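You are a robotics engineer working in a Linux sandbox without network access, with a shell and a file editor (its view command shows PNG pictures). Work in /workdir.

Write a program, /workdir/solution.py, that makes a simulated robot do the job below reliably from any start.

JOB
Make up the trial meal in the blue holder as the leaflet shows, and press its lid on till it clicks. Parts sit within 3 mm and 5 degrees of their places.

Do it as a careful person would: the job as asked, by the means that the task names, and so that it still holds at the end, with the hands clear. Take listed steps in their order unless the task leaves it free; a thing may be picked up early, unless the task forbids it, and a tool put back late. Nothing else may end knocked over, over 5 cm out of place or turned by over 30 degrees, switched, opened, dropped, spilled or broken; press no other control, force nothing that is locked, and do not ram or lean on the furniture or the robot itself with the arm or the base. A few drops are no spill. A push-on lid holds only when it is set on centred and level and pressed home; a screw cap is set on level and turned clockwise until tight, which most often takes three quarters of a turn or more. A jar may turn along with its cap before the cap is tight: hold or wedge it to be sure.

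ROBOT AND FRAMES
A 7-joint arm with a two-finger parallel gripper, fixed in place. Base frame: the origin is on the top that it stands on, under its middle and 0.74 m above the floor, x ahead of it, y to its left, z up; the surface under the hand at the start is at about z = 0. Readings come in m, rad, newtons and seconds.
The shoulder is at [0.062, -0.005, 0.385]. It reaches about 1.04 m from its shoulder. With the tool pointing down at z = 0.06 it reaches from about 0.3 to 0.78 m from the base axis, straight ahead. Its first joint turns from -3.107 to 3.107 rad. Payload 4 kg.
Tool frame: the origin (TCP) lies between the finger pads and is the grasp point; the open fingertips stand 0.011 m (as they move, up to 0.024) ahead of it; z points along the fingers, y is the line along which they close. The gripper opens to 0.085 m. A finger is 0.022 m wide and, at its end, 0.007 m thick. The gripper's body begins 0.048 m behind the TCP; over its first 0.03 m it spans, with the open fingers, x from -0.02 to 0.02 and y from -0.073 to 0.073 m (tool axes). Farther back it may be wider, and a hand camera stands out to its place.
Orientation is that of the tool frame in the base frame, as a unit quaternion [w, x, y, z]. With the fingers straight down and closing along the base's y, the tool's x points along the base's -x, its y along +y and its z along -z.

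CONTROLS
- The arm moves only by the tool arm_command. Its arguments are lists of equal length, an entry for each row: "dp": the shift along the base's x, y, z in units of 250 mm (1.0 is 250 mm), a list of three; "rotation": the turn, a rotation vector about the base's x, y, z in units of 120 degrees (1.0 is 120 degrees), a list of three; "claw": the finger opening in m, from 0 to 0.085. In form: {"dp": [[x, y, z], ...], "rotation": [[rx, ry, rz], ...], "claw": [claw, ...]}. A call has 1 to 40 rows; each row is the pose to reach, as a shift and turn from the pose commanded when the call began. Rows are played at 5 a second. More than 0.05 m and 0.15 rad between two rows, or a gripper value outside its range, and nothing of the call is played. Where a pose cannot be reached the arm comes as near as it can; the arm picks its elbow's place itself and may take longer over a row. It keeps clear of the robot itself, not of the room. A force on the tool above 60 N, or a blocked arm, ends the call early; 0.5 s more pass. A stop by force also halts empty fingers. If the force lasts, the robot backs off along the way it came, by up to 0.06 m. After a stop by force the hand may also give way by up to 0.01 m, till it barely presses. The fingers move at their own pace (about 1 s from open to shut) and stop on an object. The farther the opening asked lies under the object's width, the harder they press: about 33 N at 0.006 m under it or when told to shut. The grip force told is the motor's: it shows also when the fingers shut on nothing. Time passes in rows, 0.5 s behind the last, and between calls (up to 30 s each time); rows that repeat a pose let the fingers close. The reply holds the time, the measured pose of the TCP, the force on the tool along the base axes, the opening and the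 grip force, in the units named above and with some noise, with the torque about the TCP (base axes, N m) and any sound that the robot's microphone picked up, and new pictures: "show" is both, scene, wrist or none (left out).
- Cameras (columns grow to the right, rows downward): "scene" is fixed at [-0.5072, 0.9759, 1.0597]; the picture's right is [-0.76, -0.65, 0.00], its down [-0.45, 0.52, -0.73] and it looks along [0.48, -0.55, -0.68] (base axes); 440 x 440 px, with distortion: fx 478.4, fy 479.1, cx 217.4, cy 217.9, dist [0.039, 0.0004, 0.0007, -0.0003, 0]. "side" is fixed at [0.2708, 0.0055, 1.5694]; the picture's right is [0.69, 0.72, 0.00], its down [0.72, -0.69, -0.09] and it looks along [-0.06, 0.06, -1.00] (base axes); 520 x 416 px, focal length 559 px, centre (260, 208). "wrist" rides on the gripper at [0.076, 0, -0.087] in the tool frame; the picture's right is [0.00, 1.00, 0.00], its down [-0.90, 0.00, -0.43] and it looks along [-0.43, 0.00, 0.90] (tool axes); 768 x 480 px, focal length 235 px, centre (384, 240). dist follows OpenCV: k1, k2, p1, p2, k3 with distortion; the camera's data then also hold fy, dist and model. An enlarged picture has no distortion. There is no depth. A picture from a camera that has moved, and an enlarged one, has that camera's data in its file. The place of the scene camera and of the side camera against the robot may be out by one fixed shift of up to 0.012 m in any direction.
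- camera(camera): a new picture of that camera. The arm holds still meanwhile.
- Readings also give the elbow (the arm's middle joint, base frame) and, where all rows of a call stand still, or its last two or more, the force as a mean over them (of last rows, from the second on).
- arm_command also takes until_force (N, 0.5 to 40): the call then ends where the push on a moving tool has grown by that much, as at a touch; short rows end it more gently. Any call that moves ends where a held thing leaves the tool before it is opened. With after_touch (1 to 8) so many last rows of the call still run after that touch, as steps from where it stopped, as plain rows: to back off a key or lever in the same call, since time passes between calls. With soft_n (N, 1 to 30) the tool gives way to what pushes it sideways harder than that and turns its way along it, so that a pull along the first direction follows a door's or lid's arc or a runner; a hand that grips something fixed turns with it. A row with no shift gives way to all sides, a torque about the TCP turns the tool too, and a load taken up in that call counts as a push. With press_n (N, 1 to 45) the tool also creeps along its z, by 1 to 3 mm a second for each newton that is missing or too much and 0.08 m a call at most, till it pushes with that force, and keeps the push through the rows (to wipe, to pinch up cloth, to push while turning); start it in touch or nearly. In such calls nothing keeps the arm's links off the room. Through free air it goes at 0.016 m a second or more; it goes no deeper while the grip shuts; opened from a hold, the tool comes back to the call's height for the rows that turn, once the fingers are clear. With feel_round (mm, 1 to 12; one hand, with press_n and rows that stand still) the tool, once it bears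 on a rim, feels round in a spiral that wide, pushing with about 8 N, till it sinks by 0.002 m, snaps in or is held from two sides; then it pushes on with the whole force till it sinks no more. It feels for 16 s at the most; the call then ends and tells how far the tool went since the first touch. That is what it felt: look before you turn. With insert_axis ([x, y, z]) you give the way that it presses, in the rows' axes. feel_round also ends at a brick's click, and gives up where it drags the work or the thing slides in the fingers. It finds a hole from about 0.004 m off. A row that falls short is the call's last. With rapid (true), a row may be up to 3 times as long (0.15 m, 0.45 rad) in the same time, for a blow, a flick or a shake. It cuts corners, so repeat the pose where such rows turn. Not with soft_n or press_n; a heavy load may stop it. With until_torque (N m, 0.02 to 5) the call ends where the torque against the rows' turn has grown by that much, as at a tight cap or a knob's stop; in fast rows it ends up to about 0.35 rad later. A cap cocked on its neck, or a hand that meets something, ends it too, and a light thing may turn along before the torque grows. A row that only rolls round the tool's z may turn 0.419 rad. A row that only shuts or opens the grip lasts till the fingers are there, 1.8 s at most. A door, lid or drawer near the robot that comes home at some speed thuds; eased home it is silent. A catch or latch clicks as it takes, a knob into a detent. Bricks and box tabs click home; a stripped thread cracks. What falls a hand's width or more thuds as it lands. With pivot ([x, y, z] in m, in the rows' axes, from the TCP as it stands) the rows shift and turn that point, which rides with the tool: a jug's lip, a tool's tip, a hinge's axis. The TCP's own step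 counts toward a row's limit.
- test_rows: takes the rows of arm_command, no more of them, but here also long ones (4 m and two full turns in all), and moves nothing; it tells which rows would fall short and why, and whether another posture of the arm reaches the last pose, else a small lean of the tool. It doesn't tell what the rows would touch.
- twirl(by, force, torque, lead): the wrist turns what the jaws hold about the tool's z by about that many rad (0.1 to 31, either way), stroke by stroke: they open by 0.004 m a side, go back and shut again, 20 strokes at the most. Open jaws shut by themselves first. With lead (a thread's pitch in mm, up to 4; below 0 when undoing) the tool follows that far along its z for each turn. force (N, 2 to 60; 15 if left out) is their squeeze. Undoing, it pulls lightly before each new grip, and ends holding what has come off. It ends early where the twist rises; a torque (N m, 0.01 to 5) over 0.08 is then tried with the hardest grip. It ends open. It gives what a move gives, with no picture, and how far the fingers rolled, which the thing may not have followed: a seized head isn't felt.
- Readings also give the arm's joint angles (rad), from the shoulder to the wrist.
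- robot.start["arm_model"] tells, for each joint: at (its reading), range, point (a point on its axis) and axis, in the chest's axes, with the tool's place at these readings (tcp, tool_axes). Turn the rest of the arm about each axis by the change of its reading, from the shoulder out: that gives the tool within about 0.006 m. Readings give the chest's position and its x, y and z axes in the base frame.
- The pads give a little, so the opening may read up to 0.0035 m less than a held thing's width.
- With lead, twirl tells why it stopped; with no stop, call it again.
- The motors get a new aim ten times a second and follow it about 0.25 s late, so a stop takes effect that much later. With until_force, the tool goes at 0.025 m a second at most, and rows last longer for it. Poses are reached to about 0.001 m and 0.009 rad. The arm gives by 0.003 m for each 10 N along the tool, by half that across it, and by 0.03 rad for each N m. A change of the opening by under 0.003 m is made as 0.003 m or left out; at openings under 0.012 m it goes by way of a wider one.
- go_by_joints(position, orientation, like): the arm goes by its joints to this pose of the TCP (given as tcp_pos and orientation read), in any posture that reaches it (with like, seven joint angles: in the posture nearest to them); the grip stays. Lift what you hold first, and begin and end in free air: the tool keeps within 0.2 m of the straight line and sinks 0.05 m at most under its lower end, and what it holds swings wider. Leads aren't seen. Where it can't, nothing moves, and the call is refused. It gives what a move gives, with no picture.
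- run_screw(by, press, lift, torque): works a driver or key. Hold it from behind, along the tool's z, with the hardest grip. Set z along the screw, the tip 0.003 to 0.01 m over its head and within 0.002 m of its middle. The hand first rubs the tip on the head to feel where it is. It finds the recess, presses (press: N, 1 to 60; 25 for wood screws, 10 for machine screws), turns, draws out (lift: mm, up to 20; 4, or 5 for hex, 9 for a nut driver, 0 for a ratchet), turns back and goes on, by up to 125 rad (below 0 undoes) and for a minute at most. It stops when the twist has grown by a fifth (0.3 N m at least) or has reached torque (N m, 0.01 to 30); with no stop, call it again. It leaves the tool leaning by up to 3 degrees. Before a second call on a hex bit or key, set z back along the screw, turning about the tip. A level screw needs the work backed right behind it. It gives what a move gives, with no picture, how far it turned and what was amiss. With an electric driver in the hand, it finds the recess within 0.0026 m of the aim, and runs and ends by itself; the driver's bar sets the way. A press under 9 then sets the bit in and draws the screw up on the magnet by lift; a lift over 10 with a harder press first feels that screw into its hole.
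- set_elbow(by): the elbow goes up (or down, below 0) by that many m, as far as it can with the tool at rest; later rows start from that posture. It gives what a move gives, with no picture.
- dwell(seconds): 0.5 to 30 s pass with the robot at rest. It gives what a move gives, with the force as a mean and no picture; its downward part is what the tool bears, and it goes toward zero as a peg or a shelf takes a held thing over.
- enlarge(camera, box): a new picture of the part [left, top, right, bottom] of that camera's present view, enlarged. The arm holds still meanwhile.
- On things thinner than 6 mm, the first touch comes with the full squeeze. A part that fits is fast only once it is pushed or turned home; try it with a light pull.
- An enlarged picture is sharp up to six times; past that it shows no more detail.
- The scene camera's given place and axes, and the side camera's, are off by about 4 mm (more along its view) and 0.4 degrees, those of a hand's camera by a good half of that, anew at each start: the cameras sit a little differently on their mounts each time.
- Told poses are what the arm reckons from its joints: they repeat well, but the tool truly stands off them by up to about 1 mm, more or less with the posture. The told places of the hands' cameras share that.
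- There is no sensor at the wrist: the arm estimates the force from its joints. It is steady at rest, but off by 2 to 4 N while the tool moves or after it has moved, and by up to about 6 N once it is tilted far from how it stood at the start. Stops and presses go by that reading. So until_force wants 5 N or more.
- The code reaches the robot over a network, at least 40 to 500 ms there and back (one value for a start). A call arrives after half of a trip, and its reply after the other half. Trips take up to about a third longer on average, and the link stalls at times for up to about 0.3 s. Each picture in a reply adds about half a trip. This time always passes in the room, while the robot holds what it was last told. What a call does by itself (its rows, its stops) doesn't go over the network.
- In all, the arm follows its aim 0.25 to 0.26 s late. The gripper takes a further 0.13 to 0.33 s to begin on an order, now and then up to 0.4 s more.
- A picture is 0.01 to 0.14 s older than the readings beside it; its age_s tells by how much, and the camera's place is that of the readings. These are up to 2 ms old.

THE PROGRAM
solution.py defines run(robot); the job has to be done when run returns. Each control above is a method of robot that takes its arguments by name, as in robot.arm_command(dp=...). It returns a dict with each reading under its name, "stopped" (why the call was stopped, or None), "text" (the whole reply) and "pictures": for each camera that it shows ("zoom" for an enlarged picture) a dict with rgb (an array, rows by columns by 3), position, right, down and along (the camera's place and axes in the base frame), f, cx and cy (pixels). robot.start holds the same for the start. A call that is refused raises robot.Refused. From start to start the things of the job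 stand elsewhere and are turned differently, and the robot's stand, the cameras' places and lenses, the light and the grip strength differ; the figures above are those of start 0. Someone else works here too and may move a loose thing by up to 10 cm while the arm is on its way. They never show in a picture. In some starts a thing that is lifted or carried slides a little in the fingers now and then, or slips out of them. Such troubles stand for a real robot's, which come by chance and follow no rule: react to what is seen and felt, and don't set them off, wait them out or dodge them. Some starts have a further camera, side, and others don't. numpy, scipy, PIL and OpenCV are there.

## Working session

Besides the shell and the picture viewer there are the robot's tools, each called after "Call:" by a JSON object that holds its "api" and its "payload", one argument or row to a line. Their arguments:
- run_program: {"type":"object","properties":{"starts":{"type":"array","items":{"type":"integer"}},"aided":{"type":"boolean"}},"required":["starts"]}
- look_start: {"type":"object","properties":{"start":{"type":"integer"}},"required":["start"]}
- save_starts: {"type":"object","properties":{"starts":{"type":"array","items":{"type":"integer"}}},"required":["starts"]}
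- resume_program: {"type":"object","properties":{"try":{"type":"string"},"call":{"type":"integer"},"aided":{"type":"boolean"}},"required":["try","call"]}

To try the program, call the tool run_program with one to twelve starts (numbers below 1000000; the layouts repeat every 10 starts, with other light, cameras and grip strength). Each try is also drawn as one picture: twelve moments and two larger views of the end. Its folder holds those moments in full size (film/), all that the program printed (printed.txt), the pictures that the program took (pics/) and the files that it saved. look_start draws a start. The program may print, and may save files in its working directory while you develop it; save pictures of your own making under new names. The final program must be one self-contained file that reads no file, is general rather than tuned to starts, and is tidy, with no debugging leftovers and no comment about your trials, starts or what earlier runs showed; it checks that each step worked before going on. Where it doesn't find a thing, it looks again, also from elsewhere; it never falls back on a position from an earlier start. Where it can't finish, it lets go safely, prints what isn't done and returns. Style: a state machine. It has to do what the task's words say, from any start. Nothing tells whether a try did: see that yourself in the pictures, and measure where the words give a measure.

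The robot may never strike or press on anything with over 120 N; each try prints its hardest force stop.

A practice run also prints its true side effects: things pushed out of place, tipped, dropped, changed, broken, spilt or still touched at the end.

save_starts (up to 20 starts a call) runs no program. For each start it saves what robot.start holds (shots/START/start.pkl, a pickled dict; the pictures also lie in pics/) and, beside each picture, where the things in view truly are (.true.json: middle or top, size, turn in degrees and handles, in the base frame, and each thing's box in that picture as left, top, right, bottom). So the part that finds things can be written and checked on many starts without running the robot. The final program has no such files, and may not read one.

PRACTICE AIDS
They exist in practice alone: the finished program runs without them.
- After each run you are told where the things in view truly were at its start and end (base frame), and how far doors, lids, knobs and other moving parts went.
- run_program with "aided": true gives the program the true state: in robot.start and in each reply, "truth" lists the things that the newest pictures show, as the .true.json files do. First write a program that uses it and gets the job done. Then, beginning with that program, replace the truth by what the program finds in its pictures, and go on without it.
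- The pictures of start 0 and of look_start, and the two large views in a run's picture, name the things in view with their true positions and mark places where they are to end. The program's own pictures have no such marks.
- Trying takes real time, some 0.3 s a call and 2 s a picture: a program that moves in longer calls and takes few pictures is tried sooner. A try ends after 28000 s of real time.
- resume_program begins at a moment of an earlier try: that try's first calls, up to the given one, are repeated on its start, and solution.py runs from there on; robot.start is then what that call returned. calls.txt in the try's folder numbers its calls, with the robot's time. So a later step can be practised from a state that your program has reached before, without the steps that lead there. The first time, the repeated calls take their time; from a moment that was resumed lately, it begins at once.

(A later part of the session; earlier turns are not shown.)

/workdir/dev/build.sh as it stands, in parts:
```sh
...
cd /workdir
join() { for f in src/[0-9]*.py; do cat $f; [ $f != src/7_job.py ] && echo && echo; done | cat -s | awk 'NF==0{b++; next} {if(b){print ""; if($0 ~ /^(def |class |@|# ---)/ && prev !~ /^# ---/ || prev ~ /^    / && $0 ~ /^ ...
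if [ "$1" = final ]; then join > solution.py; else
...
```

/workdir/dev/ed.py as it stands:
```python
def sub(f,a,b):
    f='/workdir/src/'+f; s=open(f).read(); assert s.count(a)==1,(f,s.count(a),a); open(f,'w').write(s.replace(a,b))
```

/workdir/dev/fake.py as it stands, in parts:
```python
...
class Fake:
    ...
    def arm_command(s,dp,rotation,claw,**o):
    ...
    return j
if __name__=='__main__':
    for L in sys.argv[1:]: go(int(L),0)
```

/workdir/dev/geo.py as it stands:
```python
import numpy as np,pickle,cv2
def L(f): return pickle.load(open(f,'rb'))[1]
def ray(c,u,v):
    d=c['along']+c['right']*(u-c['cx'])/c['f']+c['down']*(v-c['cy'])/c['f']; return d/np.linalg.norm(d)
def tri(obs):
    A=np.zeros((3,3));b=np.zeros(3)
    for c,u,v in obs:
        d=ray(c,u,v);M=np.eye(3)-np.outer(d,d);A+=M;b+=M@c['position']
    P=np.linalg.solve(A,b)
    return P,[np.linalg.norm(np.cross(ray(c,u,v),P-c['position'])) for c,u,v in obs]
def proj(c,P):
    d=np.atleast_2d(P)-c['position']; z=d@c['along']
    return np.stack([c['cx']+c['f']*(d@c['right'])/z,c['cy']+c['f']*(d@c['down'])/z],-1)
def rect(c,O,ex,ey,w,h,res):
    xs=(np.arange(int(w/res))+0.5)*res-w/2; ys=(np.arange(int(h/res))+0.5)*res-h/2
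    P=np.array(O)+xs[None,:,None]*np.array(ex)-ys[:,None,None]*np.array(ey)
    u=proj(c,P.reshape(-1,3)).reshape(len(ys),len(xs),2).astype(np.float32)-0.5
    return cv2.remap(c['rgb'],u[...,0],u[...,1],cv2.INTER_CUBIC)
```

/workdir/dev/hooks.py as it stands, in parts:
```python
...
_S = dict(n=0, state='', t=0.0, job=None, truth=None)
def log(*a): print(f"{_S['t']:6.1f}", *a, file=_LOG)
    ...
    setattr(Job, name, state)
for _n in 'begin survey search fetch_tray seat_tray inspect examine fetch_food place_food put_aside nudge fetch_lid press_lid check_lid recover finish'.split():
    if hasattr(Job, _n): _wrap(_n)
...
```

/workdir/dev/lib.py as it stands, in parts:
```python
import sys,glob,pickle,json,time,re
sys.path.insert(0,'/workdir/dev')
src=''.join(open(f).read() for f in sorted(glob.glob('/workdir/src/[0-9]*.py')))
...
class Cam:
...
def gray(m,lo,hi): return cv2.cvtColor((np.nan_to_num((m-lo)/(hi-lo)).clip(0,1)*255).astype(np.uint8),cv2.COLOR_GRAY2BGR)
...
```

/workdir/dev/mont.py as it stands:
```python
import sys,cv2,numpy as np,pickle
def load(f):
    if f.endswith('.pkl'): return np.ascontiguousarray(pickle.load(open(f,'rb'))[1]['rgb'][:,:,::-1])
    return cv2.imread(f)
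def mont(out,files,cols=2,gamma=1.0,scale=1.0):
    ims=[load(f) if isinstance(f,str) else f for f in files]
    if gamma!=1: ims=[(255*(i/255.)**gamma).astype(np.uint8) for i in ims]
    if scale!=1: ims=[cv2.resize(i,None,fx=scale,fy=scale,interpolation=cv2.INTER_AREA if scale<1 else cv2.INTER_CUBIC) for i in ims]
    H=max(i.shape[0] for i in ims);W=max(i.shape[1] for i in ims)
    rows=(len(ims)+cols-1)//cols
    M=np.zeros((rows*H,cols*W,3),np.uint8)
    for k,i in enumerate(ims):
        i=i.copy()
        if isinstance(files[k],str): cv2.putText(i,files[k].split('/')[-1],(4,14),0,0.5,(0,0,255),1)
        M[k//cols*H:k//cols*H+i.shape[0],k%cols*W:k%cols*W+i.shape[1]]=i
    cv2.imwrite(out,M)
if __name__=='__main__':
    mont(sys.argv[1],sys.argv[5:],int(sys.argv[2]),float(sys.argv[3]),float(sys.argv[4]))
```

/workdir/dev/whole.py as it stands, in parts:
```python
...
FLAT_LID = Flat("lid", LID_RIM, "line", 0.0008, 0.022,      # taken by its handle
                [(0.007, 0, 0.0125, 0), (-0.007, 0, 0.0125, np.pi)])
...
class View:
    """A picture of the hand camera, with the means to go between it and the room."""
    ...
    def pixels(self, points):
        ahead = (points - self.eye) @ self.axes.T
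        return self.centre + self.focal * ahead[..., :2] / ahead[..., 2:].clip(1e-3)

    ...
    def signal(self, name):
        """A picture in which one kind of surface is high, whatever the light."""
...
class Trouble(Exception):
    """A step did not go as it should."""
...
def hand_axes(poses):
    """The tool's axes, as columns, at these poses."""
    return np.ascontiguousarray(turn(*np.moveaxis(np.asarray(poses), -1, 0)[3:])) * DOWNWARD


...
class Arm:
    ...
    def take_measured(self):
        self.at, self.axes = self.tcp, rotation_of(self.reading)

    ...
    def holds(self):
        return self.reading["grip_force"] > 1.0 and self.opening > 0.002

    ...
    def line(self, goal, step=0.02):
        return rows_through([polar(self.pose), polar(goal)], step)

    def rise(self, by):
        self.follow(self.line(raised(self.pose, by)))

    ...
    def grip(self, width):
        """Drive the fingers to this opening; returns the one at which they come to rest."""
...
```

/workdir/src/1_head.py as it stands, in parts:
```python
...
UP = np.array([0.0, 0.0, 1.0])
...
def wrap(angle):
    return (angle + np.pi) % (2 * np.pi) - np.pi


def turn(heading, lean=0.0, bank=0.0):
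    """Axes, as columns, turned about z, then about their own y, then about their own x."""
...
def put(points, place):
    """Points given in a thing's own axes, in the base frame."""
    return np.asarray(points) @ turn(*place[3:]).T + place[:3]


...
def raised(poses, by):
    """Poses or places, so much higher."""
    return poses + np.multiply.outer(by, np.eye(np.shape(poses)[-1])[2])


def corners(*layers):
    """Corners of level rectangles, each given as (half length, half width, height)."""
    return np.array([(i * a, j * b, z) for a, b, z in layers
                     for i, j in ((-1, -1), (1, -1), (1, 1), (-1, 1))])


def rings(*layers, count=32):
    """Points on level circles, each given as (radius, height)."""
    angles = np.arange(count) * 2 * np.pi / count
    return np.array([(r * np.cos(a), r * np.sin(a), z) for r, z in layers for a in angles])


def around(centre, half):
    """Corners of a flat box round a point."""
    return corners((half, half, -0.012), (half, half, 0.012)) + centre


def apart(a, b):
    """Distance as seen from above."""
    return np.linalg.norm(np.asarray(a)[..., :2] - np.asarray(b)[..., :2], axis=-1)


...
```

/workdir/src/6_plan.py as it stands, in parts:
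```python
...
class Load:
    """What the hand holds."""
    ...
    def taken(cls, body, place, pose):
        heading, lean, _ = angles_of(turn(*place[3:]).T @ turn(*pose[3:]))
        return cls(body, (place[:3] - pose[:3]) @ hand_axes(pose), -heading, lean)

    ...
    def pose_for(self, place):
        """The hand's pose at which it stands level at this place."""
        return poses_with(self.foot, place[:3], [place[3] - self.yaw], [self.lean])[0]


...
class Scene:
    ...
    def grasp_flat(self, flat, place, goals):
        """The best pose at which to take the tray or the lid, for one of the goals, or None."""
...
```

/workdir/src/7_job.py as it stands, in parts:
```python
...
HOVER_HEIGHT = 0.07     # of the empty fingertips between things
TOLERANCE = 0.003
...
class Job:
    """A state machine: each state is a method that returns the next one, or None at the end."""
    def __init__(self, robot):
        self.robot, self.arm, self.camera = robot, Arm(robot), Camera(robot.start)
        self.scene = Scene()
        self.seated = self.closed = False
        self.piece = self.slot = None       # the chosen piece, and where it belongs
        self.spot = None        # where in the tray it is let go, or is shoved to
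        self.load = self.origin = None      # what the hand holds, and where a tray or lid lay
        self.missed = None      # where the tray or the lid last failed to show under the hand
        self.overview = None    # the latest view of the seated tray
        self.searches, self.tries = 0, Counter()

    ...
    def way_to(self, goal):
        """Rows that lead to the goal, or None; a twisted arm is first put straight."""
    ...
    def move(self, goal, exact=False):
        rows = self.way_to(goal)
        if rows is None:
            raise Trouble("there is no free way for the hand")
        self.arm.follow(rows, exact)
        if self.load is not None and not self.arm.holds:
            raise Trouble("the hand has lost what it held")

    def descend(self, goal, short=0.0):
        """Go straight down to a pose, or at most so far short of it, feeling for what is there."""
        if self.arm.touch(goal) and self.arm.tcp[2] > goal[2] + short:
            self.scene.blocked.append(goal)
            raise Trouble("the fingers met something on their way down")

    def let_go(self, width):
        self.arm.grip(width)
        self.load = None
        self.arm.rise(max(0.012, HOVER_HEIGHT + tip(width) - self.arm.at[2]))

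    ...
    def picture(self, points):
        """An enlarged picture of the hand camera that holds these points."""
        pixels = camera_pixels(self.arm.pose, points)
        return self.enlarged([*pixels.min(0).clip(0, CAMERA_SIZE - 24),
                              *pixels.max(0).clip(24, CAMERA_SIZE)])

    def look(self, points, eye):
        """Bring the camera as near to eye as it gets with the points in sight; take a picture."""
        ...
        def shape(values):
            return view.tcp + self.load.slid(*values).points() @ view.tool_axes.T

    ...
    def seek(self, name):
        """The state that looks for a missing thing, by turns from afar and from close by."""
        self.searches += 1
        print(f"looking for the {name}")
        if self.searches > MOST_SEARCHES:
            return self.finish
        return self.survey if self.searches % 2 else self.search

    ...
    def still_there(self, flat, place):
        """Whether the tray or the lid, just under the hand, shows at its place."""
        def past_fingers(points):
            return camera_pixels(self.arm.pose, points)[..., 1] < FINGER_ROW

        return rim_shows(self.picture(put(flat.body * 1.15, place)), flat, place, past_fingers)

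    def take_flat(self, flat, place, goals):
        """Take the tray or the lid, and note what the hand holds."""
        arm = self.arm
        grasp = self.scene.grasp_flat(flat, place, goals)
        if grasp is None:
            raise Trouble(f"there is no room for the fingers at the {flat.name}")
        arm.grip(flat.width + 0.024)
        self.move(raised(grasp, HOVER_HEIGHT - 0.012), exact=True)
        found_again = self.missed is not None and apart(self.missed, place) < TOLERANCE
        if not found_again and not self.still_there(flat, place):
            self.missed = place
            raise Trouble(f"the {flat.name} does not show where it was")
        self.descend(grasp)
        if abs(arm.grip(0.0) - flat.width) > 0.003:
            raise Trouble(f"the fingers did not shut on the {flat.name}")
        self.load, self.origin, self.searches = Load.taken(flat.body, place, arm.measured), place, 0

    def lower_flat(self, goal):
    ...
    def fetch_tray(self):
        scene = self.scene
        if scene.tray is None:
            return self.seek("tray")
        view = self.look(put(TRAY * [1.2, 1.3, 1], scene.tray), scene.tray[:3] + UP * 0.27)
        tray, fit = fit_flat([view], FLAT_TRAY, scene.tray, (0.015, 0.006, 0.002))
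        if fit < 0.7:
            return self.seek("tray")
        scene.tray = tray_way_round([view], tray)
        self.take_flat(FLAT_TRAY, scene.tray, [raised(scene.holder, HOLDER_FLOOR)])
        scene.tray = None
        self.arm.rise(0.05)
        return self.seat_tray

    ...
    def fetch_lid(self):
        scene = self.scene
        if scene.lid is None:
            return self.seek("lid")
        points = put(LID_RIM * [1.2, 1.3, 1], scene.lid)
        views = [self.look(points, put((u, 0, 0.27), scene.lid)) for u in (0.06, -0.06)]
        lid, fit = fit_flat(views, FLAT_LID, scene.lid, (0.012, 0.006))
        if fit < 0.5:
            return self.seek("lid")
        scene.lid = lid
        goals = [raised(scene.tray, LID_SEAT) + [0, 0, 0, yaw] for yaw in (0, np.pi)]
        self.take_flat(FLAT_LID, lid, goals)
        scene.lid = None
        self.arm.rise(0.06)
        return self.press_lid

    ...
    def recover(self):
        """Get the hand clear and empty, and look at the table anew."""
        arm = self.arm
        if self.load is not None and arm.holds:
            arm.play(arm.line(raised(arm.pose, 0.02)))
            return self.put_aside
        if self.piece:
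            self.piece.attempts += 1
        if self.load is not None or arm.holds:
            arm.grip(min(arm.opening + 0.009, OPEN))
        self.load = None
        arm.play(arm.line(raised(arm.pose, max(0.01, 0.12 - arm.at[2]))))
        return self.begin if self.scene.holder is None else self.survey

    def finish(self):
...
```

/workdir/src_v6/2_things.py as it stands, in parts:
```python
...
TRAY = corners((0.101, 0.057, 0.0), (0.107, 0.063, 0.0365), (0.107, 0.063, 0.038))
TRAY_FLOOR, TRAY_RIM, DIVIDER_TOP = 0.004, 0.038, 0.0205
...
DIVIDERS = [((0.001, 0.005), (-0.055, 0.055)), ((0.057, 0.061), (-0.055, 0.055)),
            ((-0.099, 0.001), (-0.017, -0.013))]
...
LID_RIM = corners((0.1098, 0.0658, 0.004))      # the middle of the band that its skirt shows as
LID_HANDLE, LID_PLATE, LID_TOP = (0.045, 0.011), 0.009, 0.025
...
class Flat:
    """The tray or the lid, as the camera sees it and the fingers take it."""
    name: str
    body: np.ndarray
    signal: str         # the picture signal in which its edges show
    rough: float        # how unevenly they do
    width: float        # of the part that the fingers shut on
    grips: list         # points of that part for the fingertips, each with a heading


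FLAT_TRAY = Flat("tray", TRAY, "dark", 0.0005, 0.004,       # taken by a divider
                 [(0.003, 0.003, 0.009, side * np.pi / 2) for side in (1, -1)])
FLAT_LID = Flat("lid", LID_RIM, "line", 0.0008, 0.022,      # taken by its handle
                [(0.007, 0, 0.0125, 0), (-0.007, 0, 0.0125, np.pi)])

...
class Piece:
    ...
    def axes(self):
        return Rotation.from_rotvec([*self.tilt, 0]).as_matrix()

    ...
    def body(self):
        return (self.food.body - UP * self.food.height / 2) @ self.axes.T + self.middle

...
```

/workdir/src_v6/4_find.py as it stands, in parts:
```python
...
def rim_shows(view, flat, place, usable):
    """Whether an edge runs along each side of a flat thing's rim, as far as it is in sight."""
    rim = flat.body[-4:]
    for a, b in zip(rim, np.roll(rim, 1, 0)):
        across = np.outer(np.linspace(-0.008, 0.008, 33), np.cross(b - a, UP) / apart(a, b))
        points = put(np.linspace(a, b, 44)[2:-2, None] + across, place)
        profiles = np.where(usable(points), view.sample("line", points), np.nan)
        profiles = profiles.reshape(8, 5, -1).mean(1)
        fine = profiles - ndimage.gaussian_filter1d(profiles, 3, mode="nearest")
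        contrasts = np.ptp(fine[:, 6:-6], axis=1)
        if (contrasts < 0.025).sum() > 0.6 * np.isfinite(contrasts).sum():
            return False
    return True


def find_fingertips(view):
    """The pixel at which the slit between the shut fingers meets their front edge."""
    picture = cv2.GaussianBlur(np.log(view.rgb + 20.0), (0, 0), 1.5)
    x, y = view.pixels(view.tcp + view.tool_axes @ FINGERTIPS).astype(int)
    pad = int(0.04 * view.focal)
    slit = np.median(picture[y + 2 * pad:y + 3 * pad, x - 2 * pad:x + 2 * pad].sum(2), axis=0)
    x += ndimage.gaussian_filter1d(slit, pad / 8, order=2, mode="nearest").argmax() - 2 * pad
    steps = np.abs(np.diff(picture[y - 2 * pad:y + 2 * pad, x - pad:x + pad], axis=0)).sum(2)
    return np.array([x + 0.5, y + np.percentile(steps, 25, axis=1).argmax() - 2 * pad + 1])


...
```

View /workdir/v/a.png

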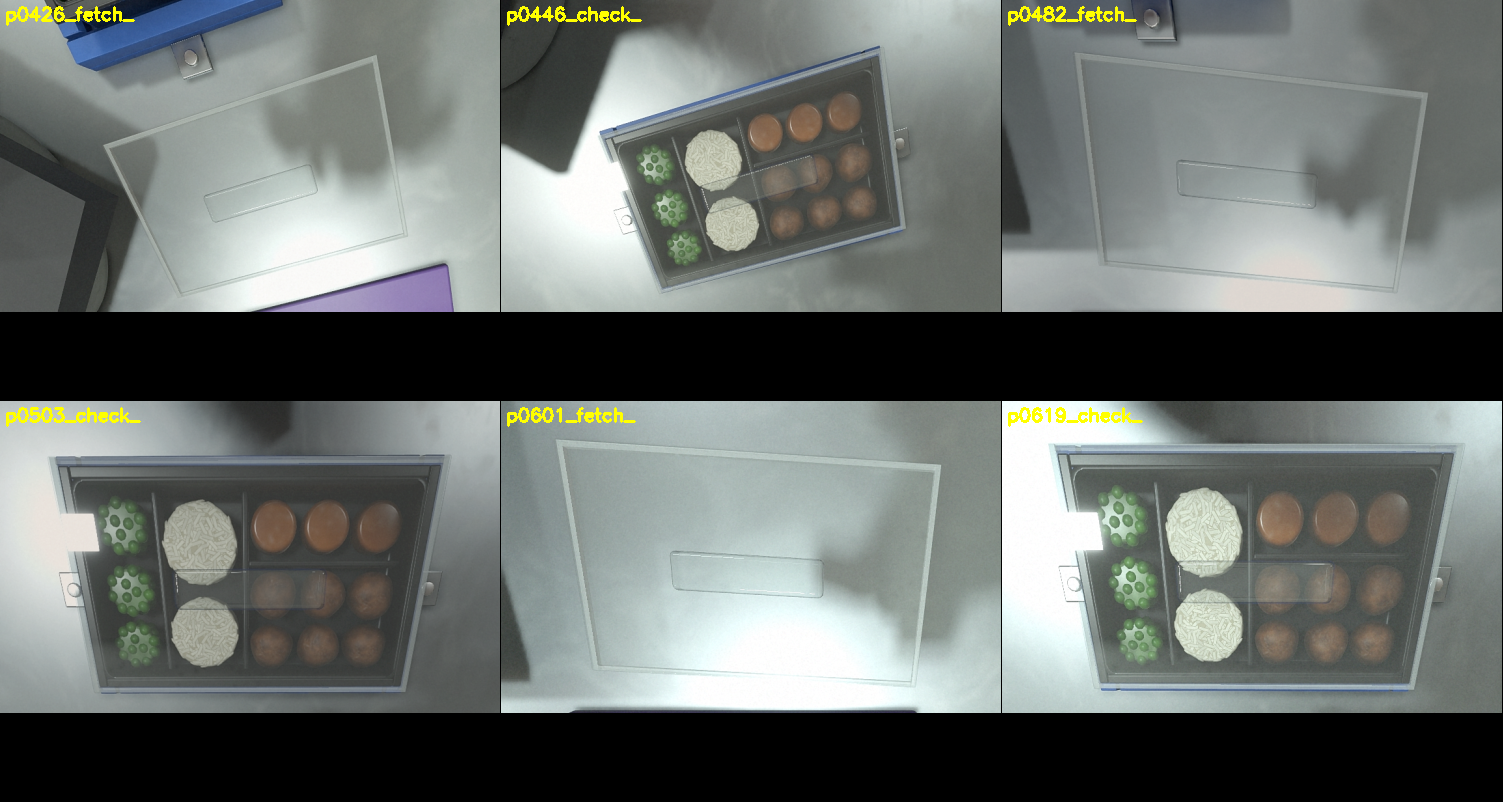

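```bash
cd /workdir; cp -r src src_v7; cd dev; python3 - <<'E'
from ed import sub
sub('1_head.py', '''def rings(*layers, count=32):''', '''def sides_of(outline):
    """The sides of a closed outline, as pairs of points."""
    return list(zip(outline, np.roll(outline, 1, 0)))


def rings(*layers, count=32):''')
sub('2_things.py', '''    grips: list         # points of that part for the fingertips, each with a heading
''', '''    grips: list         # points of that part for the fingertips, each with a heading
    lines: list         # its edges that show from above, as pairs of points
''')
sub('2_things.py', '''                 [(0.003, 0.003, 0.009, side * np.pi / 2) for side in (1, -1)])''',
'''                 [(0.003, 0.003, 0.009, side * np.pi / 2) for side in (1, -1)],
                 sides_of(TRAY[-4:]) + [np.c_[u, v, [DIVIDER_TOP] * 2] for u, v in DIVIDERS])''')
sub('2_things.py', '''                [(0.007, 0, 0.0125, 0), (-0.007, 0, 0.0125, np.pi)])''',
'''                [(0.007, 0, 0.0125, 0), (-0.007, 0, 0.0125, np.pi)],
                sides_of(LID_RIM) + sides_of(corners((*LID_HANDLE, LID_TOP))))''')
sub('4_find.py', '''    rim = flat.body[-4:]
    for a, b in zip(rim, np.roll(rim, 1, 0)):''', '''    for a, b in flat.lines[:4]:''')
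sub('4_find.py', '''def find_fingertips(view):''', '''def fresh_edges(before, after, near):
    """Where a view shows edges that an earlier one from the same pose did not."""
    def edges(view):
        return np.hypot(*np.gradient(cv2.GaussianBlur(view.signal("line"), (0, 0), 1)))

    level = corners((0.1, 0.1, 0.025)) + near * [1, 1, 0]
    shift = cv2.getPerspectiveTransform(*np.float32([before.pixels(level), after.pixels(level)]))
    old = cv2.warpPerspective(edges(before), shift, after.rgb.shape[1::-1], borderValue=1)
    fresh = edges(after) - 1.3 * cv2.dilate(old, np.ones((3, 3)))
    return (fresh / 0.005).clip(0, 1)


def find_fallen(pairs, flat, near):
    """Place of a tray or lid that has fallen near a point, however it lies, and how well it fits.

    The pairs are views from before and after its fall.  A swarm of places closes in on the one
    at which its edges lie on fresh edges, which are blurred less and less meanwhile.
    """
    chance, fresh = np.random.default_rng(0), [fresh_edges(*pair, near) for pair in pairs]
    marks = np.concatenate([np.linspace(a, b, int(apart(a, b) / 0.008)) for a, b in flat.lines])
    places = np.r_[near[:2], 0.025, 0, 0, 0] + chance.uniform(-1, 1, (6000, 6)) * (
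        0.15, 0.15, 0.025, np.pi, 0.3, 0.3)
    for blur in np.geomspace(0.012, 0.0007, 40):
        points = marks @ np.swapaxes(turn(*places[:, 3:].T), 1, 2) + places[:, None, :3]
        fits = np.mean([cv2.remap(cv2.GaussianBlur(edges, (0, 0), blur * view.focal / view.eye[2]),
                                  np.float32(view.pixels(points) - 0.5), None, cv2.INTER_LINEAR)
                        for edges, (_, view) in zip(fresh, pairs)], axis=(0, 2))
        best = places[np.argsort(-fits)[:300]]
        steps = chance.normal(0, blur, (9, *best.shape)) * (1, 1, 0.5, 10, 7, 10)
        places = np.r_[best, *(best + steps * chance.random((9, len(best), 1)))]
    return places[0], fits.max()


def find_fingertips(view):''')
sub('7_job.py', '''        self.missed = None      # where''', '''        self.way = []           # poses, with points in sight and views, over the way that it goes
        self.missed = None      # where''')
sub('7_job.py', '''    def take_flat(self, flat, place, goals):
        """Take the tray or the lid, and note what the hand holds."""
        arm = self.arm
        grasp = self.scene.grasp_flat(flat, place, goals)
        if grasp is None:
            raise Trouble(f"there is no room for the fingers at the {flat.name}")
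        arm.grip(flat.width + 0.024)
        self.move(raised(grasp, HOVER_HEIGHT - 0.012), exact=True)
        found_again = self.missed is not None and apart(self.missed, place) < TOLERANCE
        if not found_again and not self.still_there(flat, place):
            self.missed = place
            raise Trouble(f"the {flat.name} does not show where it was")
        self.descend(grasp)
        if abs(arm.grip(0.0) - flat.width) > 0.003:
            raise Trouble(f"the fingers did not shut on the {flat.name}")
        self.load, self.origin, self.searches = Load.taken(flat.body, place, arm.measured), place, 0
''', '''    def watch_way(self, origin):
        """Take pictures of the way from there to the holder, by which to find what falls on it."""
        ends = np.array([origin[:3], self.scene.holder[:3]])
        points, self.way = np.concatenate([around(end, 0.14) for end in ends]), []
        for eye in ends.mean(0) + rings((0.11, 0.38), count=3):
            with suppress(Trouble):
                view = self.look(points, eye)
                self.way.append((self.arm.pose, points, view))

    def take_flat(self, flat, place, goals):
        """Take the tray or the lid, and note what the hand holds."""
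        arm, fallen = self.arm, self.carried is not None
        grasp = self.scene.grasp_flat(flat, place, goals)
        if grasp is None:
            raise Trouble(f"there is no room for the fingers at the {flat.name}")
        arm.grip(flat.width + 0.024)
        above = np.r_[put(UP * (HOVER_HEIGHT - 0.012), np.r_[grasp[:3], place[3:]]), grasp[3:]]
        self.move(above, exact=True)
        found_again = fallen or self.missed is not None and apart(self.missed, place) < TOLERANCE
        if not found_again and not self.still_there(flat, place):
            self.missed = place
            raise Trouble(f"the {flat.name} does not show where it was")
        self.descend(grasp, 0.006 * fallen)
        if abs(arm.grip(0.0) - flat.width) > 0.003:
            raise Trouble(f"the fingers did not shut on the {flat.name}")
        self.load, self.searches = Load.taken(flat.body, place, arm.measured), 0
        self.carried, self.origin = flat, self.origin if fallen else place

    def retrieve(self):
        """Find the tray or the lid that has slipped, and take it up unless it lies on the table."""
        flat, near, pairs = self.carried, self.arm.at, []
        for pose, points, before in self.way:
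            self.move(pose)
            pairs.append((before, self.picture(points)))
        place, fit = find_fallen(pairs, flat, near) if pairs else (None, 0)
        if fit < 0.3 or put(flat.body, place)[:4, 2].max() < flat.body[0, 2] + 0.006:
            self.carried = None
            return self.survey
        self.take_flat(flat, place, [self.origin])
        self.arm.rise(0.06)
        return self.put_aside
''')
sub('7_job.py', '''        self.load = self.origin = None      # what the hand holds, and where a tray or lid lay
''', '''        self.load = None        # what the hand holds
        self.carried = self.origin = None   # the tray or the lid on its way, and where it lay
''')
sub('7_job.py', '''            return self.seek("tray")
        view = self.look(''', '''            return self.seek("tray")
        self.watch_way(scene.tray)
        view = self.look(''')
sub('7_job.py', '''            return self.seek("lid")
        points = put(LID_RIM''', '''            return self.seek("lid")
        self.watch_way(scene.lid)
        points = put(LID_RIM''')
sub('7_job.py', '''        self.arm.grip(width)
        self.load = None
''', '''        self.arm.grip(width)
        self.load = self.carried = None
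''')
sub('7_job.py', '''        return self.begin if self.scene.holder is None else self.survey
''', '''        if self.scene.holder is None:
            return self.begin
        return self.retrieve if self.carried else self.survey
''')
E
grep -n "for a, b in zip(points, np.roll" ../src/6_plan.py; python3 --version
sed -i "s/for _n in 'begin survey/for _n in 'retrieve begin survey/" hooks.py
cat > stress2.py <<'E'

# stress: drop the tray and the lid on their way
import zlib
_ST = dict(rng=None, left={})
_lf = Job.lower_flat
def lower_flat(j, goal):
    arm, name = j.arm, j.carried.name
    if _ST['rng'] is None: _ST['rng'] = np.random.default_rng(zlib.crc32(j.camera.white.tobytes()) + SEED)
    rng = _ST['rng']; left = _ST['left'].setdefault(name, DROPS_OF[name])
    if left > 0:
        _ST['left'][name] -= 1
        rows = j.way_to(raised(j.load.pose_for(goal), 0.042))
        if rows is not None:
            rows = np.r_[rows, [rows[-1]] * 3]
            at = int(np.argmax(apart(rows, rows[-1]) <= rng.uniform(0.0, 0.23)))
            rows = rows[:at + 3][-40:]; at = len(rows) - 3
            turns = Rotation.from_matrix(hand_axes(rows) @ arm.axes.T).as_rotvec(); wide = j.carried.width + 0.012
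            arm.reading = arm.robot.arm_command(dp=((rows[:, :3] - arm.at) / 0.25).tolist(), rotation=(turns / np.radians(120)).tolist(), claw=[0.0] * max(at - 1, 0) + [wide] * (len(rows) - max(at - 1, 0)))
            arm.take_measured(); arm.grip(wide)
            raise Trouble('SIMULATED slip')
    return _lf(j, goal)
Job.lower_flat = lower_flat
_ffn = find_fallen
def find_fallen(pairs, flat, near):
    c0 = _time.process_time(); place, fit = _ffn(pairs, flat, near)
    T = [t for t in (_S['truth'] or []) if flat.name in t['name']]
    mid = put((0, 0, 0.019 if flat is FLAT_TRAY else 0.0125), place)
    log('   fallen', flat.name, len(pairs), place, 'fit', round(float(fit), 2), 'tilt', round(np.degrees(np.arccos(turn(*place[3:])[2, 2]))), 'yaw', round(np.degrees(wrap(place[3]))), 'cpu', round(_time.process_time() - c0, 1),
        *(('| err', np.round((mid - T[0]['centre']) * 1000, 1), 'z', T[0]['centre'][2], 'tilt', T[0]['tilt'], 'yaw', T[0]['yaw']) if T else ()))
    _ST['n'] = _ST.get('n', 0) + 1
    _pk.dump(dict(views=[[{k: v for k, v in w.__dict__.items() if k != 'camera'} for w in p] for p in pairs], cam=pairs[0][0].camera.__dict__, flat=flat.name, near=near, truth=T and T[0], holder=_S['job'].scene.holder), open(f"fall{_ST['n']}.pk", 'wb'))
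    return place, fit
SEED, DROPS_OF = 0, dict(tray=3, lid=3)
RECIPE = ()
MOST_TROUBLES = 12
E
cd ..; dev/build.sh dev/stress2.py
```

```text
53:                                     for a, b in zip(points, np.roll(points, 1, 0))])
Python 3.13.15
2193 solution.py
```

Call:
{"api": "run_program", "payload": {
  "starts": [150,151,154,155],
  "aided": true
}}

```text
start 150: the program ran to its end; ended at 436 s after 168 calls; force stops 0; side effects: none; picture: runs/055_start150/film.png
truly, at the start (base frame, m): four-part tray middle [0.199, 0.423, 0.019], turned 1.0 degrees; frozen meatball middle [0.106, 0.678, 0.025], turned 57.0 degrees; frozen meatball middle [0.127, 0.619, 0.025], turned 115.0 degrees; frozen meatball middle [0.354, 0.442, 0.015], turned -57.0 degrees; frozen meatball middle [0.418, 0.423, 0.015], turned 11.0 degrees; frozen meatball middle [0.011, 0.453, 0.015], turned 4.0 degrees; frozen meatball middle [0.509, 0.543, 0.015], turned -48.0 degrees; gravy pellet middle [0.472, -0.136, 0.01], turned -159.0 degrees; gravy pellet middle [0.43, -0.189, 0.01], turned 180.0 degrees; gravy pellet middle [0.313, -0.138, 0.02], turned 14.0 degrees; rice portion middle [0.341, -0.268, 0.02], turned -29.0 degrees; rice portion middle [0.057, -0.2, 0.012], turned -4.0 degrees; pea portion middle [0.173, -0.313, 0.011], turned 148.0 degrees; pea portion middle [0.455, -0.242, 0.011], turned -39.0 degrees; pea portion middle [0.222, -0.198, 0.021], turned 121.0 degrees; clear lid middle [0.3, -0.02, 0.013], turned 0.0 degrees
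truly, at the end (base frame, m): four-part tray middle [0.242, 0.219, 0.041], turned -82.0 degrees; frozen meatball middle [0.106, 0.678, 0.025], turned 57.0 degrees; frozen meatball middle [0.127, 0.619, 0.025], turned 115.0 degrees; frozen meatball middle [0.354, 0.442, 0.015], turned -57.0 degrees; frozen meatball middle [0.418, 0.423, 0.015], turned 11.0 degrees; frozen meatball middle [0.011, 0.453, 0.015], turned 4.0 degrees; frozen meatball middle [0.509, 0.543, 0.015], turned -48.0 degrees; gravy pellet middle [0.472, -0.136, 0.01], turned -159.0 degrees; gravy pellet middle [0.43, -0.189, 0.01], turned 180.0 degrees; gravy pellet middle [0.313, -0.138, 0.02], turned 14.0 degrees; rice portion middle [0.341, -0.268, 0.02], turned -29.0 degrees; rice portion middle [0.057, -0.2, 0.012], turned -4.0 degrees; pea portion middle [0.173, -0.313, 0.011], turned 148.0 degrees; pea portion middle [0.455, -0.242, 0.011], turned -39.0 degrees; pea portion middle [0.222, -0.198, 0.021], turned 121.0 degrees; clear lid middle [0.3, -0.02, 0.013], turned 0.0 degrees
seat_tray: SIMULATED slip
retrieve: there is no room for the fingers at the tray
retrieve: there is no room for the fingers at the tray
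retrieve: there is no room for the fingers at the tray
retrieve: there is no room for the fingers at the tray
retrieve: there is no room for the fingers at the tray
retrieve: there is no room for the fingers at the tray
retrieve: there is no room for the fingers at the tray
retrieve: there is no room for the fingers at the tray
retrieve: there is no room for the fingers at the tray
retrieve: there is no room for the fingers at the tray
retrieve: there is no room for the fingers at the tray
Not done: the tray is not in the holder with the meal in it; the lid is not pressed home.

start 151: the program ran to its end; ended at 399 s after 173 calls; force stops 0; side effects: none; picture: runs/055_start151/film.png
truly, at the start (base frame, m): four-part tray middle [0.499, 0.113, 0.019], turned 131.0 degrees; frozen meatball middle [0.518, 0.391, 0.015], turned 164.0 degrees; frozen meatball middle [0.632, 0.415, 0.015], turned -58.0 degrees; frozen meatball middle [0.436, -0.095, 0.015], turned 149.0 degrees; frozen meatball middle [0.345, 0.327, 0.015], turned -50.0 degrees; frozen meatball middle [0.655, 0.18, 0.025], turned -169.0 degrees; frozen meatball middle [0.738, 0.276, 0.015], turned 110.0 degrees; gravy pellet middle [0.222, -0.364, 0.01], turned -102.0 degrees; gravy pellet middle [-0.03, -0.325, 0.02], turned 156.0 degrees; gravy pellet middle [0.078, -0.385, 0.02], turned -144.0 degrees; rice portion middle [0.088, -0.509, 0.012], turned -91.0 degrees; rice portion middle [0.014, -0.243, 0.022], turned -68.0 degrees; pea portion middle [0.162, -0.474, 0.011], turned -19.0 degrees; pea portion middle [-0.121, -0.205, 0.011], turned -177.0 degrees; pea portion middle [-0.096, -0.3, 0.011], turned -17.0 degrees; clear lid middle [0.162, -0.205, 0.013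], turned -45.0 degrees
truly, at the end (base frame, m): four-part tray middle [0.38, 0.046, 0.041], turned -175.0 degrees; frozen meatball middle [0.518, 0.391, 0.015], turned 164.0 degrees; frozen meatball middle [0.632, 0.415, 0.015], turned -58.0 degrees; frozen meatball middle [0.436, -0.095, 0.015], turned 149.0 degrees; frozen meatball middle [0.345, 0.327, 0.015], turned -50.0 degrees; frozen meatball middle [0.655, 0.18, 0.025], turned -169.0 degrees; frozen meatball middle [0.738, 0.276, 0.015], turned 110.0 degrees; gravy pellet middle [0.222, -0.364, 0.01], turned -102.0 degrees; gravy pellet middle [-0.03, -0.325, 0.02], turned 156.0 degrees; gravy pellet middle [0.078, -0.385, 0.02], turned -144.0 degrees; rice portion middle [0.088, -0.509, 0.012], turned -91.0 degrees; rice portion middle [0.014, -0.243, 0.022], turned -68.0 degrees; pea portion middle [0.162, -0.474, 0.011], turned -19.0 degrees; pea portion middle [-0.121, -0.205, 0.011], turned -177.0 degrees; pea portion middle [-0.096, -0.3, 0.011], turned -17.0 degrees; clear lid middle [0.162, -0.205, 0.013], turned -45.0 degrees
fetch_tray: the tray does not show where it was
seat_tray: SIMULATED slip
retrieve: there is no room for the fingers at the tray
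retrieve: there is no room for the fingers at the tray
retrieve: there is no room for the fingers at the tray
retrieve: there is no room for the fingers at the tray
retrieve: there is no room for the fingers at the tray
retrieve: there is no room for the fingers at the tray
retrieve: there is no room for the fingers at the tray
retrieve: there is no room for the fingers at the tray
retrieve: there is no room for the fingers at the tray
retrieve: there is no room for the fingers at the tray
Not done: the tray is not in the holder with the meal in it; the lid is not pressed home.

start 154: the program ran to its end; ended at 303 s after 135 calls; force stops 0; side effects: none; picture: runs/055_start154/film.png
truly, at the start (base frame, m): four-part tray middle [0.327, 0.353, 0.019], turned -177.0 degrees; frozen meatball middle [0.079, 0.238, 0.015], turned -180.0 degrees; frozen meatball middle [-0.002, 0.465, 0.015], turned 32.0 degrees; frozen meatball middle [0.342, 0.703, 0.015], turned 86.0 degrees; frozen meatball middle [0.455, 0.595, 0.015], turned 158.0 degrees; frozen meatball middle [0.13, 0.362, 0.015], turned 72.0 degrees; frozen meatball middle [0.055, 0.509, 0.015], turned 114.0 degrees; gravy pellet middle [0.21, -0.288, 0.02], turned 18.0 degrees; gravy pellet middle [0.236, -0.379, 0.01], turned -77.0 degrees; gravy pellet middle [0.257, -0.271, 0.02], turned 89.0 degrees; rice portion middle [0.516, -0.226, 0.012], turned -51.0 degrees; rice portion middle [0.195, -0.212, 0.022], turned -124.0 degrees; pea portion middle [0.326, -0.371, 0.011], turned 70.0 degrees; pea portion middle [0.342, -0.264, 0.021], turned -51.0 degrees; pea portion middle [0.387, 0.051, 0.011], turned 107.0 degrees; clear lid middle [0.293, -0.075, 0.013], turned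 -6.0 degrees
truly, at the end (base frame, m): four-part tray middle [0.305, 0.285, 0.038], turned -144.0 degrees; frozen meatball middle [0.079, 0.238, 0.015], turned -180.0 degrees; frozen meatball middle [-0.002, 0.465, 0.015], turned 32.0 degrees; frozen meatball middle [0.342, 0.703, 0.015], turned 86.0 degrees; frozen meatball middle [0.455, 0.595, 0.015], turned 158.0 degrees; frozen meatball middle [0.13, 0.362, 0.015], turned 72.0 degrees; frozen meatball middle [0.055, 0.509, 0.015], turned 114.0 degrees; gravy pellet middle [0.21, -0.288, 0.02], turned 18.0 degrees; gravy pellet middle [0.236, -0.379, 0.01], turned -77.0 degrees; gravy pellet middle [0.257, -0.271, 0.02], turned 89.0 degrees; rice portion middle [0.516, -0.226, 0.012], turned -51.0 degrees; rice portion middle [0.195, -0.212, 0.022], turned -124.0 degrees; pea portion middle [0.326, -0.371, 0.011], turned 70.0 degrees; pea portion middle [0.342, -0.264, 0.021], turned -51.0 degrees; pea portion middle [0.387, 0.051, 0.011], turned 107.0 degrees; clear lid middle [0.293, -0.075, 0.013], turned -6.0 degrees
seat_tray: SIMULATED slip
retrieve: there is no room for the fingers at the tray
retrieve: there is no room for the fingers at the tray
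retrieve: there is no room for the fingers at the tray
retrieve: there is no room for the fingers at the tray
retrieve: there is no room for the fingers at the tray
retrieve: there is no room for the fingers at the tray
retrieve: there is no room for the fingers at the tray
retrieve: there is no room for the fingers at the tray
retrieve: there is no room for the fingers at the tray
retrieve: there is no room for the fingers at the tray
retrieve: there is no room for the fingers at the tray
Not done: the tray is not in the holder with the meal in it; the lid is not pressed home.

start 155: the program ran to its end; ended at 329 s after 171 calls; force stops 0; side effects: none; picture: runs/055_start155/film.png
truly, at the start (base frame, m): four-part tray middle [0.493, 0.236, 0.019], turned 137.0 degrees; frozen meatball middle [0.761, 0.24, 0.025], turned 92.0 degrees; frozen meatball middle [0.656, 0.497, 0.015], turned 178.0 degrees; frozen meatball middle [0.665, 0.032, 0.015], turned 150.0 degrees; frozen meatball middle [0.738, 0.437, 0.015], turned -96.0 degrees; frozen meatball middle [0.772, 0.148, 0.014], turned 38.0 degrees; frozen meatball middle [0.468, 0.501, 0.015], turned -179.0 degrees; gravy pellet middle [0.114, -0.439, 0.01], turned 74.0 degrees; gravy pellet middle [0.07, -0.247, 0.02], turned -65.0 degrees; gravy pellet middle [0.092, -0.304, 0.02], turned 136.0 degrees; rice portion middle [0.244, -0.448, 0.012], turned 53.0 degrees; rice portion middle [0.112, -0.203, 0.022], turned -42.0 degrees; pea portion middle [0.411, -0.149, 0.011], turned -42.0 degrees; pea portion middle [-0.054, -0.225, 0.011], turned 72.0 degrees; pea portion middle [0.315, -0.399, 0.011], turned 86.0 degrees; clear lid middle [0.264, -0.168, 0.013], turned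 -46.0 degrees
truly, at the end (base frame, m): four-part tray middle [0.431, 0.158, 0.041], turned 177.0 degrees; frozen meatball middle [0.761, 0.24, 0.025], turned 92.0 degrees; frozen meatball middle [0.656, 0.497, 0.015], turned 178.0 degrees; frozen meatball middle [0.665, 0.032, 0.015], turned 150.0 degrees; frozen meatball middle [0.738, 0.437, 0.015], turned -96.0 degrees; frozen meatball middle [0.772, 0.148, 0.014], turned 38.0 degrees; frozen meatball middle [0.468, 0.501, 0.015], turned -179.0 degrees; gravy pellet middle [0.114, -0.439, 0.01], turned 74.0 degrees; gravy pellet middle [0.07, -0.247, 0.02], turned -65.0 degrees; gravy pellet middle [0.092, -0.304, 0.02], turned 136.0 degrees; rice portion middle [0.244, -0.448, 0.012], turned 53.0 degrees; rice portion middle [0.112, -0.203, 0.022], turned -42.0 degrees; pea portion middle [0.411, -0.149, 0.011], turned -42.0 degrees; pea portion middle [-0.054, -0.225, 0.011], turned 72.0 degrees; pea portion middle [0.315, -0.399, 0.011], turned 86.0 degrees; clear lid middle [0.264, -0.168, 0.013], turned -46.0 degrees
fetch_tray: the tray does not show where it was
seat_tray: SIMULATED slip
retrieve: there is no room for the fingers at the tray
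retrieve: there is no room for the fingers at the tray
retrieve: there is no room for the fingers at the tray
retrieve: there is no room for the fingers at the tray
retrieve: there is no room for the fingers at the tray
retrieve: there is no room for the fingers at the tray
retrieve: there is no room for the fingers at the tray
retrieve: there is no room for the fingers at the tray
retrieve: there is no room for the fingers at the tray
retrieve: there is no room for the fingers at the tray
Not done: the tray is not in the holder with the meal in it; the lid is not pressed home.
```

```bash
cd /workdir; for s in 150 151 154 155; do echo == $s; grep "fallen\|TROUBLE fetch" runs/055_start$s/log.txt | head -5| cut -c1-220; done; awk '/STATE fetch_tray/{p=1} p{print} /STATE recover/{if(p) exit}' runs/055_start151/log.txt | cut -c1-170
```

```text
== 150
 151.6    fallen tray 3 [ 0.2572  0.2218 -0.0113 -1.3712  0.1743  0.3937] fit 0.83 tilt 25 yaw -79 cpu 3.5 | err [  8.7  -1.7 -35. ] z 0.041 tilt 0 yaw -82.0
 179.7    fallen tray 3 [ 0.2554  0.2212 -0.0097 -1.3777  0.1678  0.3664] fit 0.83 tilt 23 yaw -79 cpu 4.2 | err [  7.2  -2.  -33.3] z 0.041 tilt 0 yaw -82.0
 208.3    fallen tray 3 [ 0.2553  0.2207 -0.0091 -1.3784  0.1564  0.3712] fit 0.83 tilt 23 yaw -79 cpu 4.2 | err [  7.1  -2.3 -32.6] z 0.041 tilt 0 yaw -82.0
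 236.9    fallen tray 3 [ 0.2533  0.221  -0.0101 -1.377   0.167   0.3319] fit 0.82 tilt 21 yaw -79 cpu 3.5 | err [  5.8  -2.1 -33.4] z 0.041 tilt 0 yaw -82.0
 264.8    fallen tray 3 [ 0.2553  0.2208 -0.0098 -1.3792  0.1601  0.3653] fit 0.82 tilt 23 yaw -79 cpu 2.9 | err [  7.2  -2.2 -33.3] z 0.041 tilt 0 yaw -82.0
== 151
 129.2 TROUBLE fetch_tray the tray does not show where it was
 242.8    fallen tray 3 [ 0.3786  0.0566  0.0008 -3.0589 -0.0074 -0.3856] fit 0.83 tilt 22 yaw -175 cpu 3.2 | err [ -0.7   3.5 -22.6] z 0.041 tilt 0 yaw -175.0
 260.6    fallen tray 3 [ 0.3798  0.0547  0.0007  3.222   0.0238 -0.3499] fit 0.83 tilt 20 yaw -175 cpu 3.0 | err [ -0.1   2.2 -22.5] z 0.041 tilt 0 yaw -175.0
 274.8    fallen tray 3 [ 0.3805  0.0555 -0.0015  3.2357  0.0282 -0.3738] fit 0.82 tilt 21 yaw -175 cpu 3.2 | err [  0.6   2.6 -24.9] z 0.041 tilt 0 yaw -175.0
 293.2    fallen tray 3 [ 0.3801  0.0558 -0.0004  3.226   0.0209 -0.3718] fit 0.83 tilt 21 yaw -175 cpu 3.4 | err [  0.3   2.9 -23.7] z 0.041 tilt 0 yaw -175.0
== 154
 145.6    fallen tray 3 [ 0.308   0.2802  0.0042 -2.5236 -0.1104  0.1979] fit 0.76 tilt 13 yaw -145 cpu 3.7 | err [  2.5  -0.5 -15.3] z 0.038 tilt 10 yaw -144.0
 160.6    fallen tray 3 [ 0.3076  0.2783  0.01   -2.5257 -0.1089  0.2226] fit 0.77 tilt 14 yaw -145 cpu 3.3 | err [ 1.9 -2.1 -9.6] z 0.038 tilt 10 yaw -144.0
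 175.5    fallen tray 3 [ 0.3081  0.2786  0.0091 -2.5252 -0.1072  0.2151] fit 0.76 tilt 14 yaw -145 cpu 4.2 | err [  2.4  -2.  -10.5] z 0.038 tilt 10 yaw -144.0
 191.5    fallen tray 3 [ 0.3085  0.2781  0.0112 -2.5283 -0.0915  0.24  ] fit 0.77 tilt 15 yaw -145 cpu 4.3 | err [ 2.3 -2.3 -8.4] z 0.038 tilt 10 yaw -144.0
 207.4    fallen tray 3 [ 0.3075  0.2783  0.01   -2.5262 -0.1141  0.2207] fit 0.76 tilt 14 yaw -145 cpu 3.0 | err [ 1.9 -2.1 -9.6] z 0.038 tilt 10 yaw -144.0
== 155
 117.0 TROUBLE fetch_tray the tray does not show where it was
 205.7    fallen tray 3 [ 0.4309  0.1636  0.0123 -3.2002  0.0024 -0.112 ] fit 0.88 tilt 6 yaw 177 cpu 3.8 | err [-0.3  3.4 -9.8] z 0.041 tilt 0 yaw 177.0
 220.4    fallen tray 3 [ 0.4279  0.169   0.0001 -3.1992 -0.0623 -0.37  ] fit 0.82 tilt 21 yaw 177 cpu 3.4 | err [ -2.4   4.1 -23.2] z 0.041 tilt 0 yaw 177.0
 232.4    fallen tray 3 [ 0.431   0.1634  0.0122 -3.2023  0.0104 -0.1117] fit 0.88 tilt 6 yaw 177 cpu 4.2 | err [ -0.3   3.3 -10. ] z 0.041 tilt 0 yaw 177.0
 247.2    fallen tray 3 [ 0.4317  0.1697  0.0004 -3.1895  0.0041 -0.3817] fit 0.81 tilt 22 yaw 177 cpu 3.9 | err [  0.3   4.6 -22.9] z 0.041 tilt 0 yaw 177.0
  96.8 STATE fetch_tray 
 106.9   #41 arm 12  [0.4781, 0.1064, 0.3829] w 0.0851 0.0 F [-0.2, -0.4, -0.9] q [0.04, 0.33, -0.3, 1.55, 0.1, 1.27, -1.39]   
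 106.9   #42 PIC p0042_fetch_tray
 110.2   #43 arm 9  [0.3286, 0.1754, 0.3639] w 0.0851 0.0 F [-1.0, 0.2, -1.4] q [0.51, 0.16, -0.41, 1.89, 0.38, 1.24, -2.12]   
 110.2   #44 PIC p0044_fetch_tray
 113.5   #45 arm 9  [0.3505, 0.0278, 0.3885] w 0.0851 0.1 F [-0.2, 0.7, -0.6] q [-0.0, -0.01, -0.02, 1.94, -0.07, 1.22, -1.56]   
 113.5   #46 PIC p0046_fetch_tray
 119.0   #47 arm 20  [0.4439, 0.0782, 0.1759] w 0.0851 0.0 F [-0.2, 0.4, 1.3] q [-0.12, 0.54, -0.38, 2.1, 0.35, 0.46, 0.02]   
 119.0   #48 PIC p0048_fetch_tray
 119.0    fit tray [-2.   0.9] 1.0 err [ 0.2 -0.5] z 0.0 tilt 0 yaw 131.0
 122.1   #49 arm 3  [0.4438, 0.0782, 0.176] w 0.0284 0.0 F [0.0, 0.3, 1.5] q [-0.12, 0.54, -0.38, 2.1, 0.35, 0.46, 0.01]   
 127.6   #50 arm 23  [0.4878, 0.1068, 0.0982] w 0.0284 0.0 F [0.4, 0.7, -1.1] q [0.34, 0.75, 0.22, 1.98, -0.62, 0.4, -1.78]   
 129.2   #51 arm 4  [0.4921, 0.1102, 0.0909] w 0.0284 0.1 F [-0.5, 0.1, -1.3] q [0.37, 0.77, 0.24, 2.01, -0.75, 0.34, -1.92]   
 129.2   #52 PIC p0052_fetch_tray
 129.2 TROUBLE fetch_tray the tray does not show where it was
 129.2 STATE recover 
```

```bash
cd /workdir; grep -c "tray does not show where" runs/0[345]*/log.txt | grep -v ":0"; cat > dev/fall.py <<'E'
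import sys; sys.path.insert(0,'/workdir/dev')
from lib import *
import whole
def loadf(f):
    d=pickle.load(open(f,'rb')); c=Cam(); c.__dict__.update(d['cam']); pairs=[]
    for p in d['views']:
        q=[]
        for w in p:
            v=View.__new__(View); v.__dict__.update(w); v.camera=c; q.append(v)
        pairs.append(tuple(q))
    d['pairs']=pairs; d['flat']=FLAT_TRAY if d['flat']=='tray' else FLAT_LID; return d
def show(d,place=None):
    ims=[]
    for b,a in d['pairs']:
        e=gray(fresh_edges(b,a,d['near']),0,1); im=np.ascontiguousarray(a.rgb[...,::-1])
        if place is not None:
            for l in d['flat'].lines:
                p=(a.pixels(put(np.array(l),place))*8-4).astype(int)
                for x in (im,e): cv2.line(x,tuple(p[0]),tuple(p[1]),(0,0,255),1,cv2.LINE_AA,3)
        ims.append(np.vstack([cv2.resize(x,(560,round(560*x.shape[0]/x.shape[1])),interpolation=cv2.INTER_AREA) for x in (im,e)]))
    H=max(i.shape[0] for i in ims)
    cv2.imwrite('/workdir/v/a.png',np.hstack([np.pad(i,((0,H-i.shape[0]),(0,0),(0,0))) for i in ims]))
def judge(d,place):
    t=d['truth']; mid=put((0,0,0.019 if d['flat'] is FLAT_TRAY else 0.0125),place)
    dy=np.degrees(wrap(place[3]-np.radians(t['yaw'])))
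    if d['flat'] is FLAT_LID: dy=(dy+90)%180-90
    return np.round((mid-t['centre'])*1000,1), round(dy,1), round(np.degrees(np.arccos(turn(*place[3:])[2,2])),1), t['tilt']
if __name__=='__main__':
    d=loadf(sys.argv[1]); p,fit=find_fallen(d['pairs'],d['flat'],d['near']); print(p,fit,judge(d,p),[a.rgb.shape for _,a in d['pairs']],[a.focal for _,a in d['pairs']]); show(d,p)
E
python3 dev/fall.py runs/055_start150/fall1.pk
```

```text
runs/038_start112/log.txt:1
runs/055_start151/log.txt:1
runs/055_start155/log.txt:1
[ 0.257  0.222 -0.011 -1.371  0.174  0.394] 0.8286672 (array([  8.7,  -1.7, -35. ]), np.float64(3.4), np.float64(24.6), 0) [(480, 768, 3), (480, 768, 3), (480, 768, 3)] [451.6, 480.4, 453.9]
```

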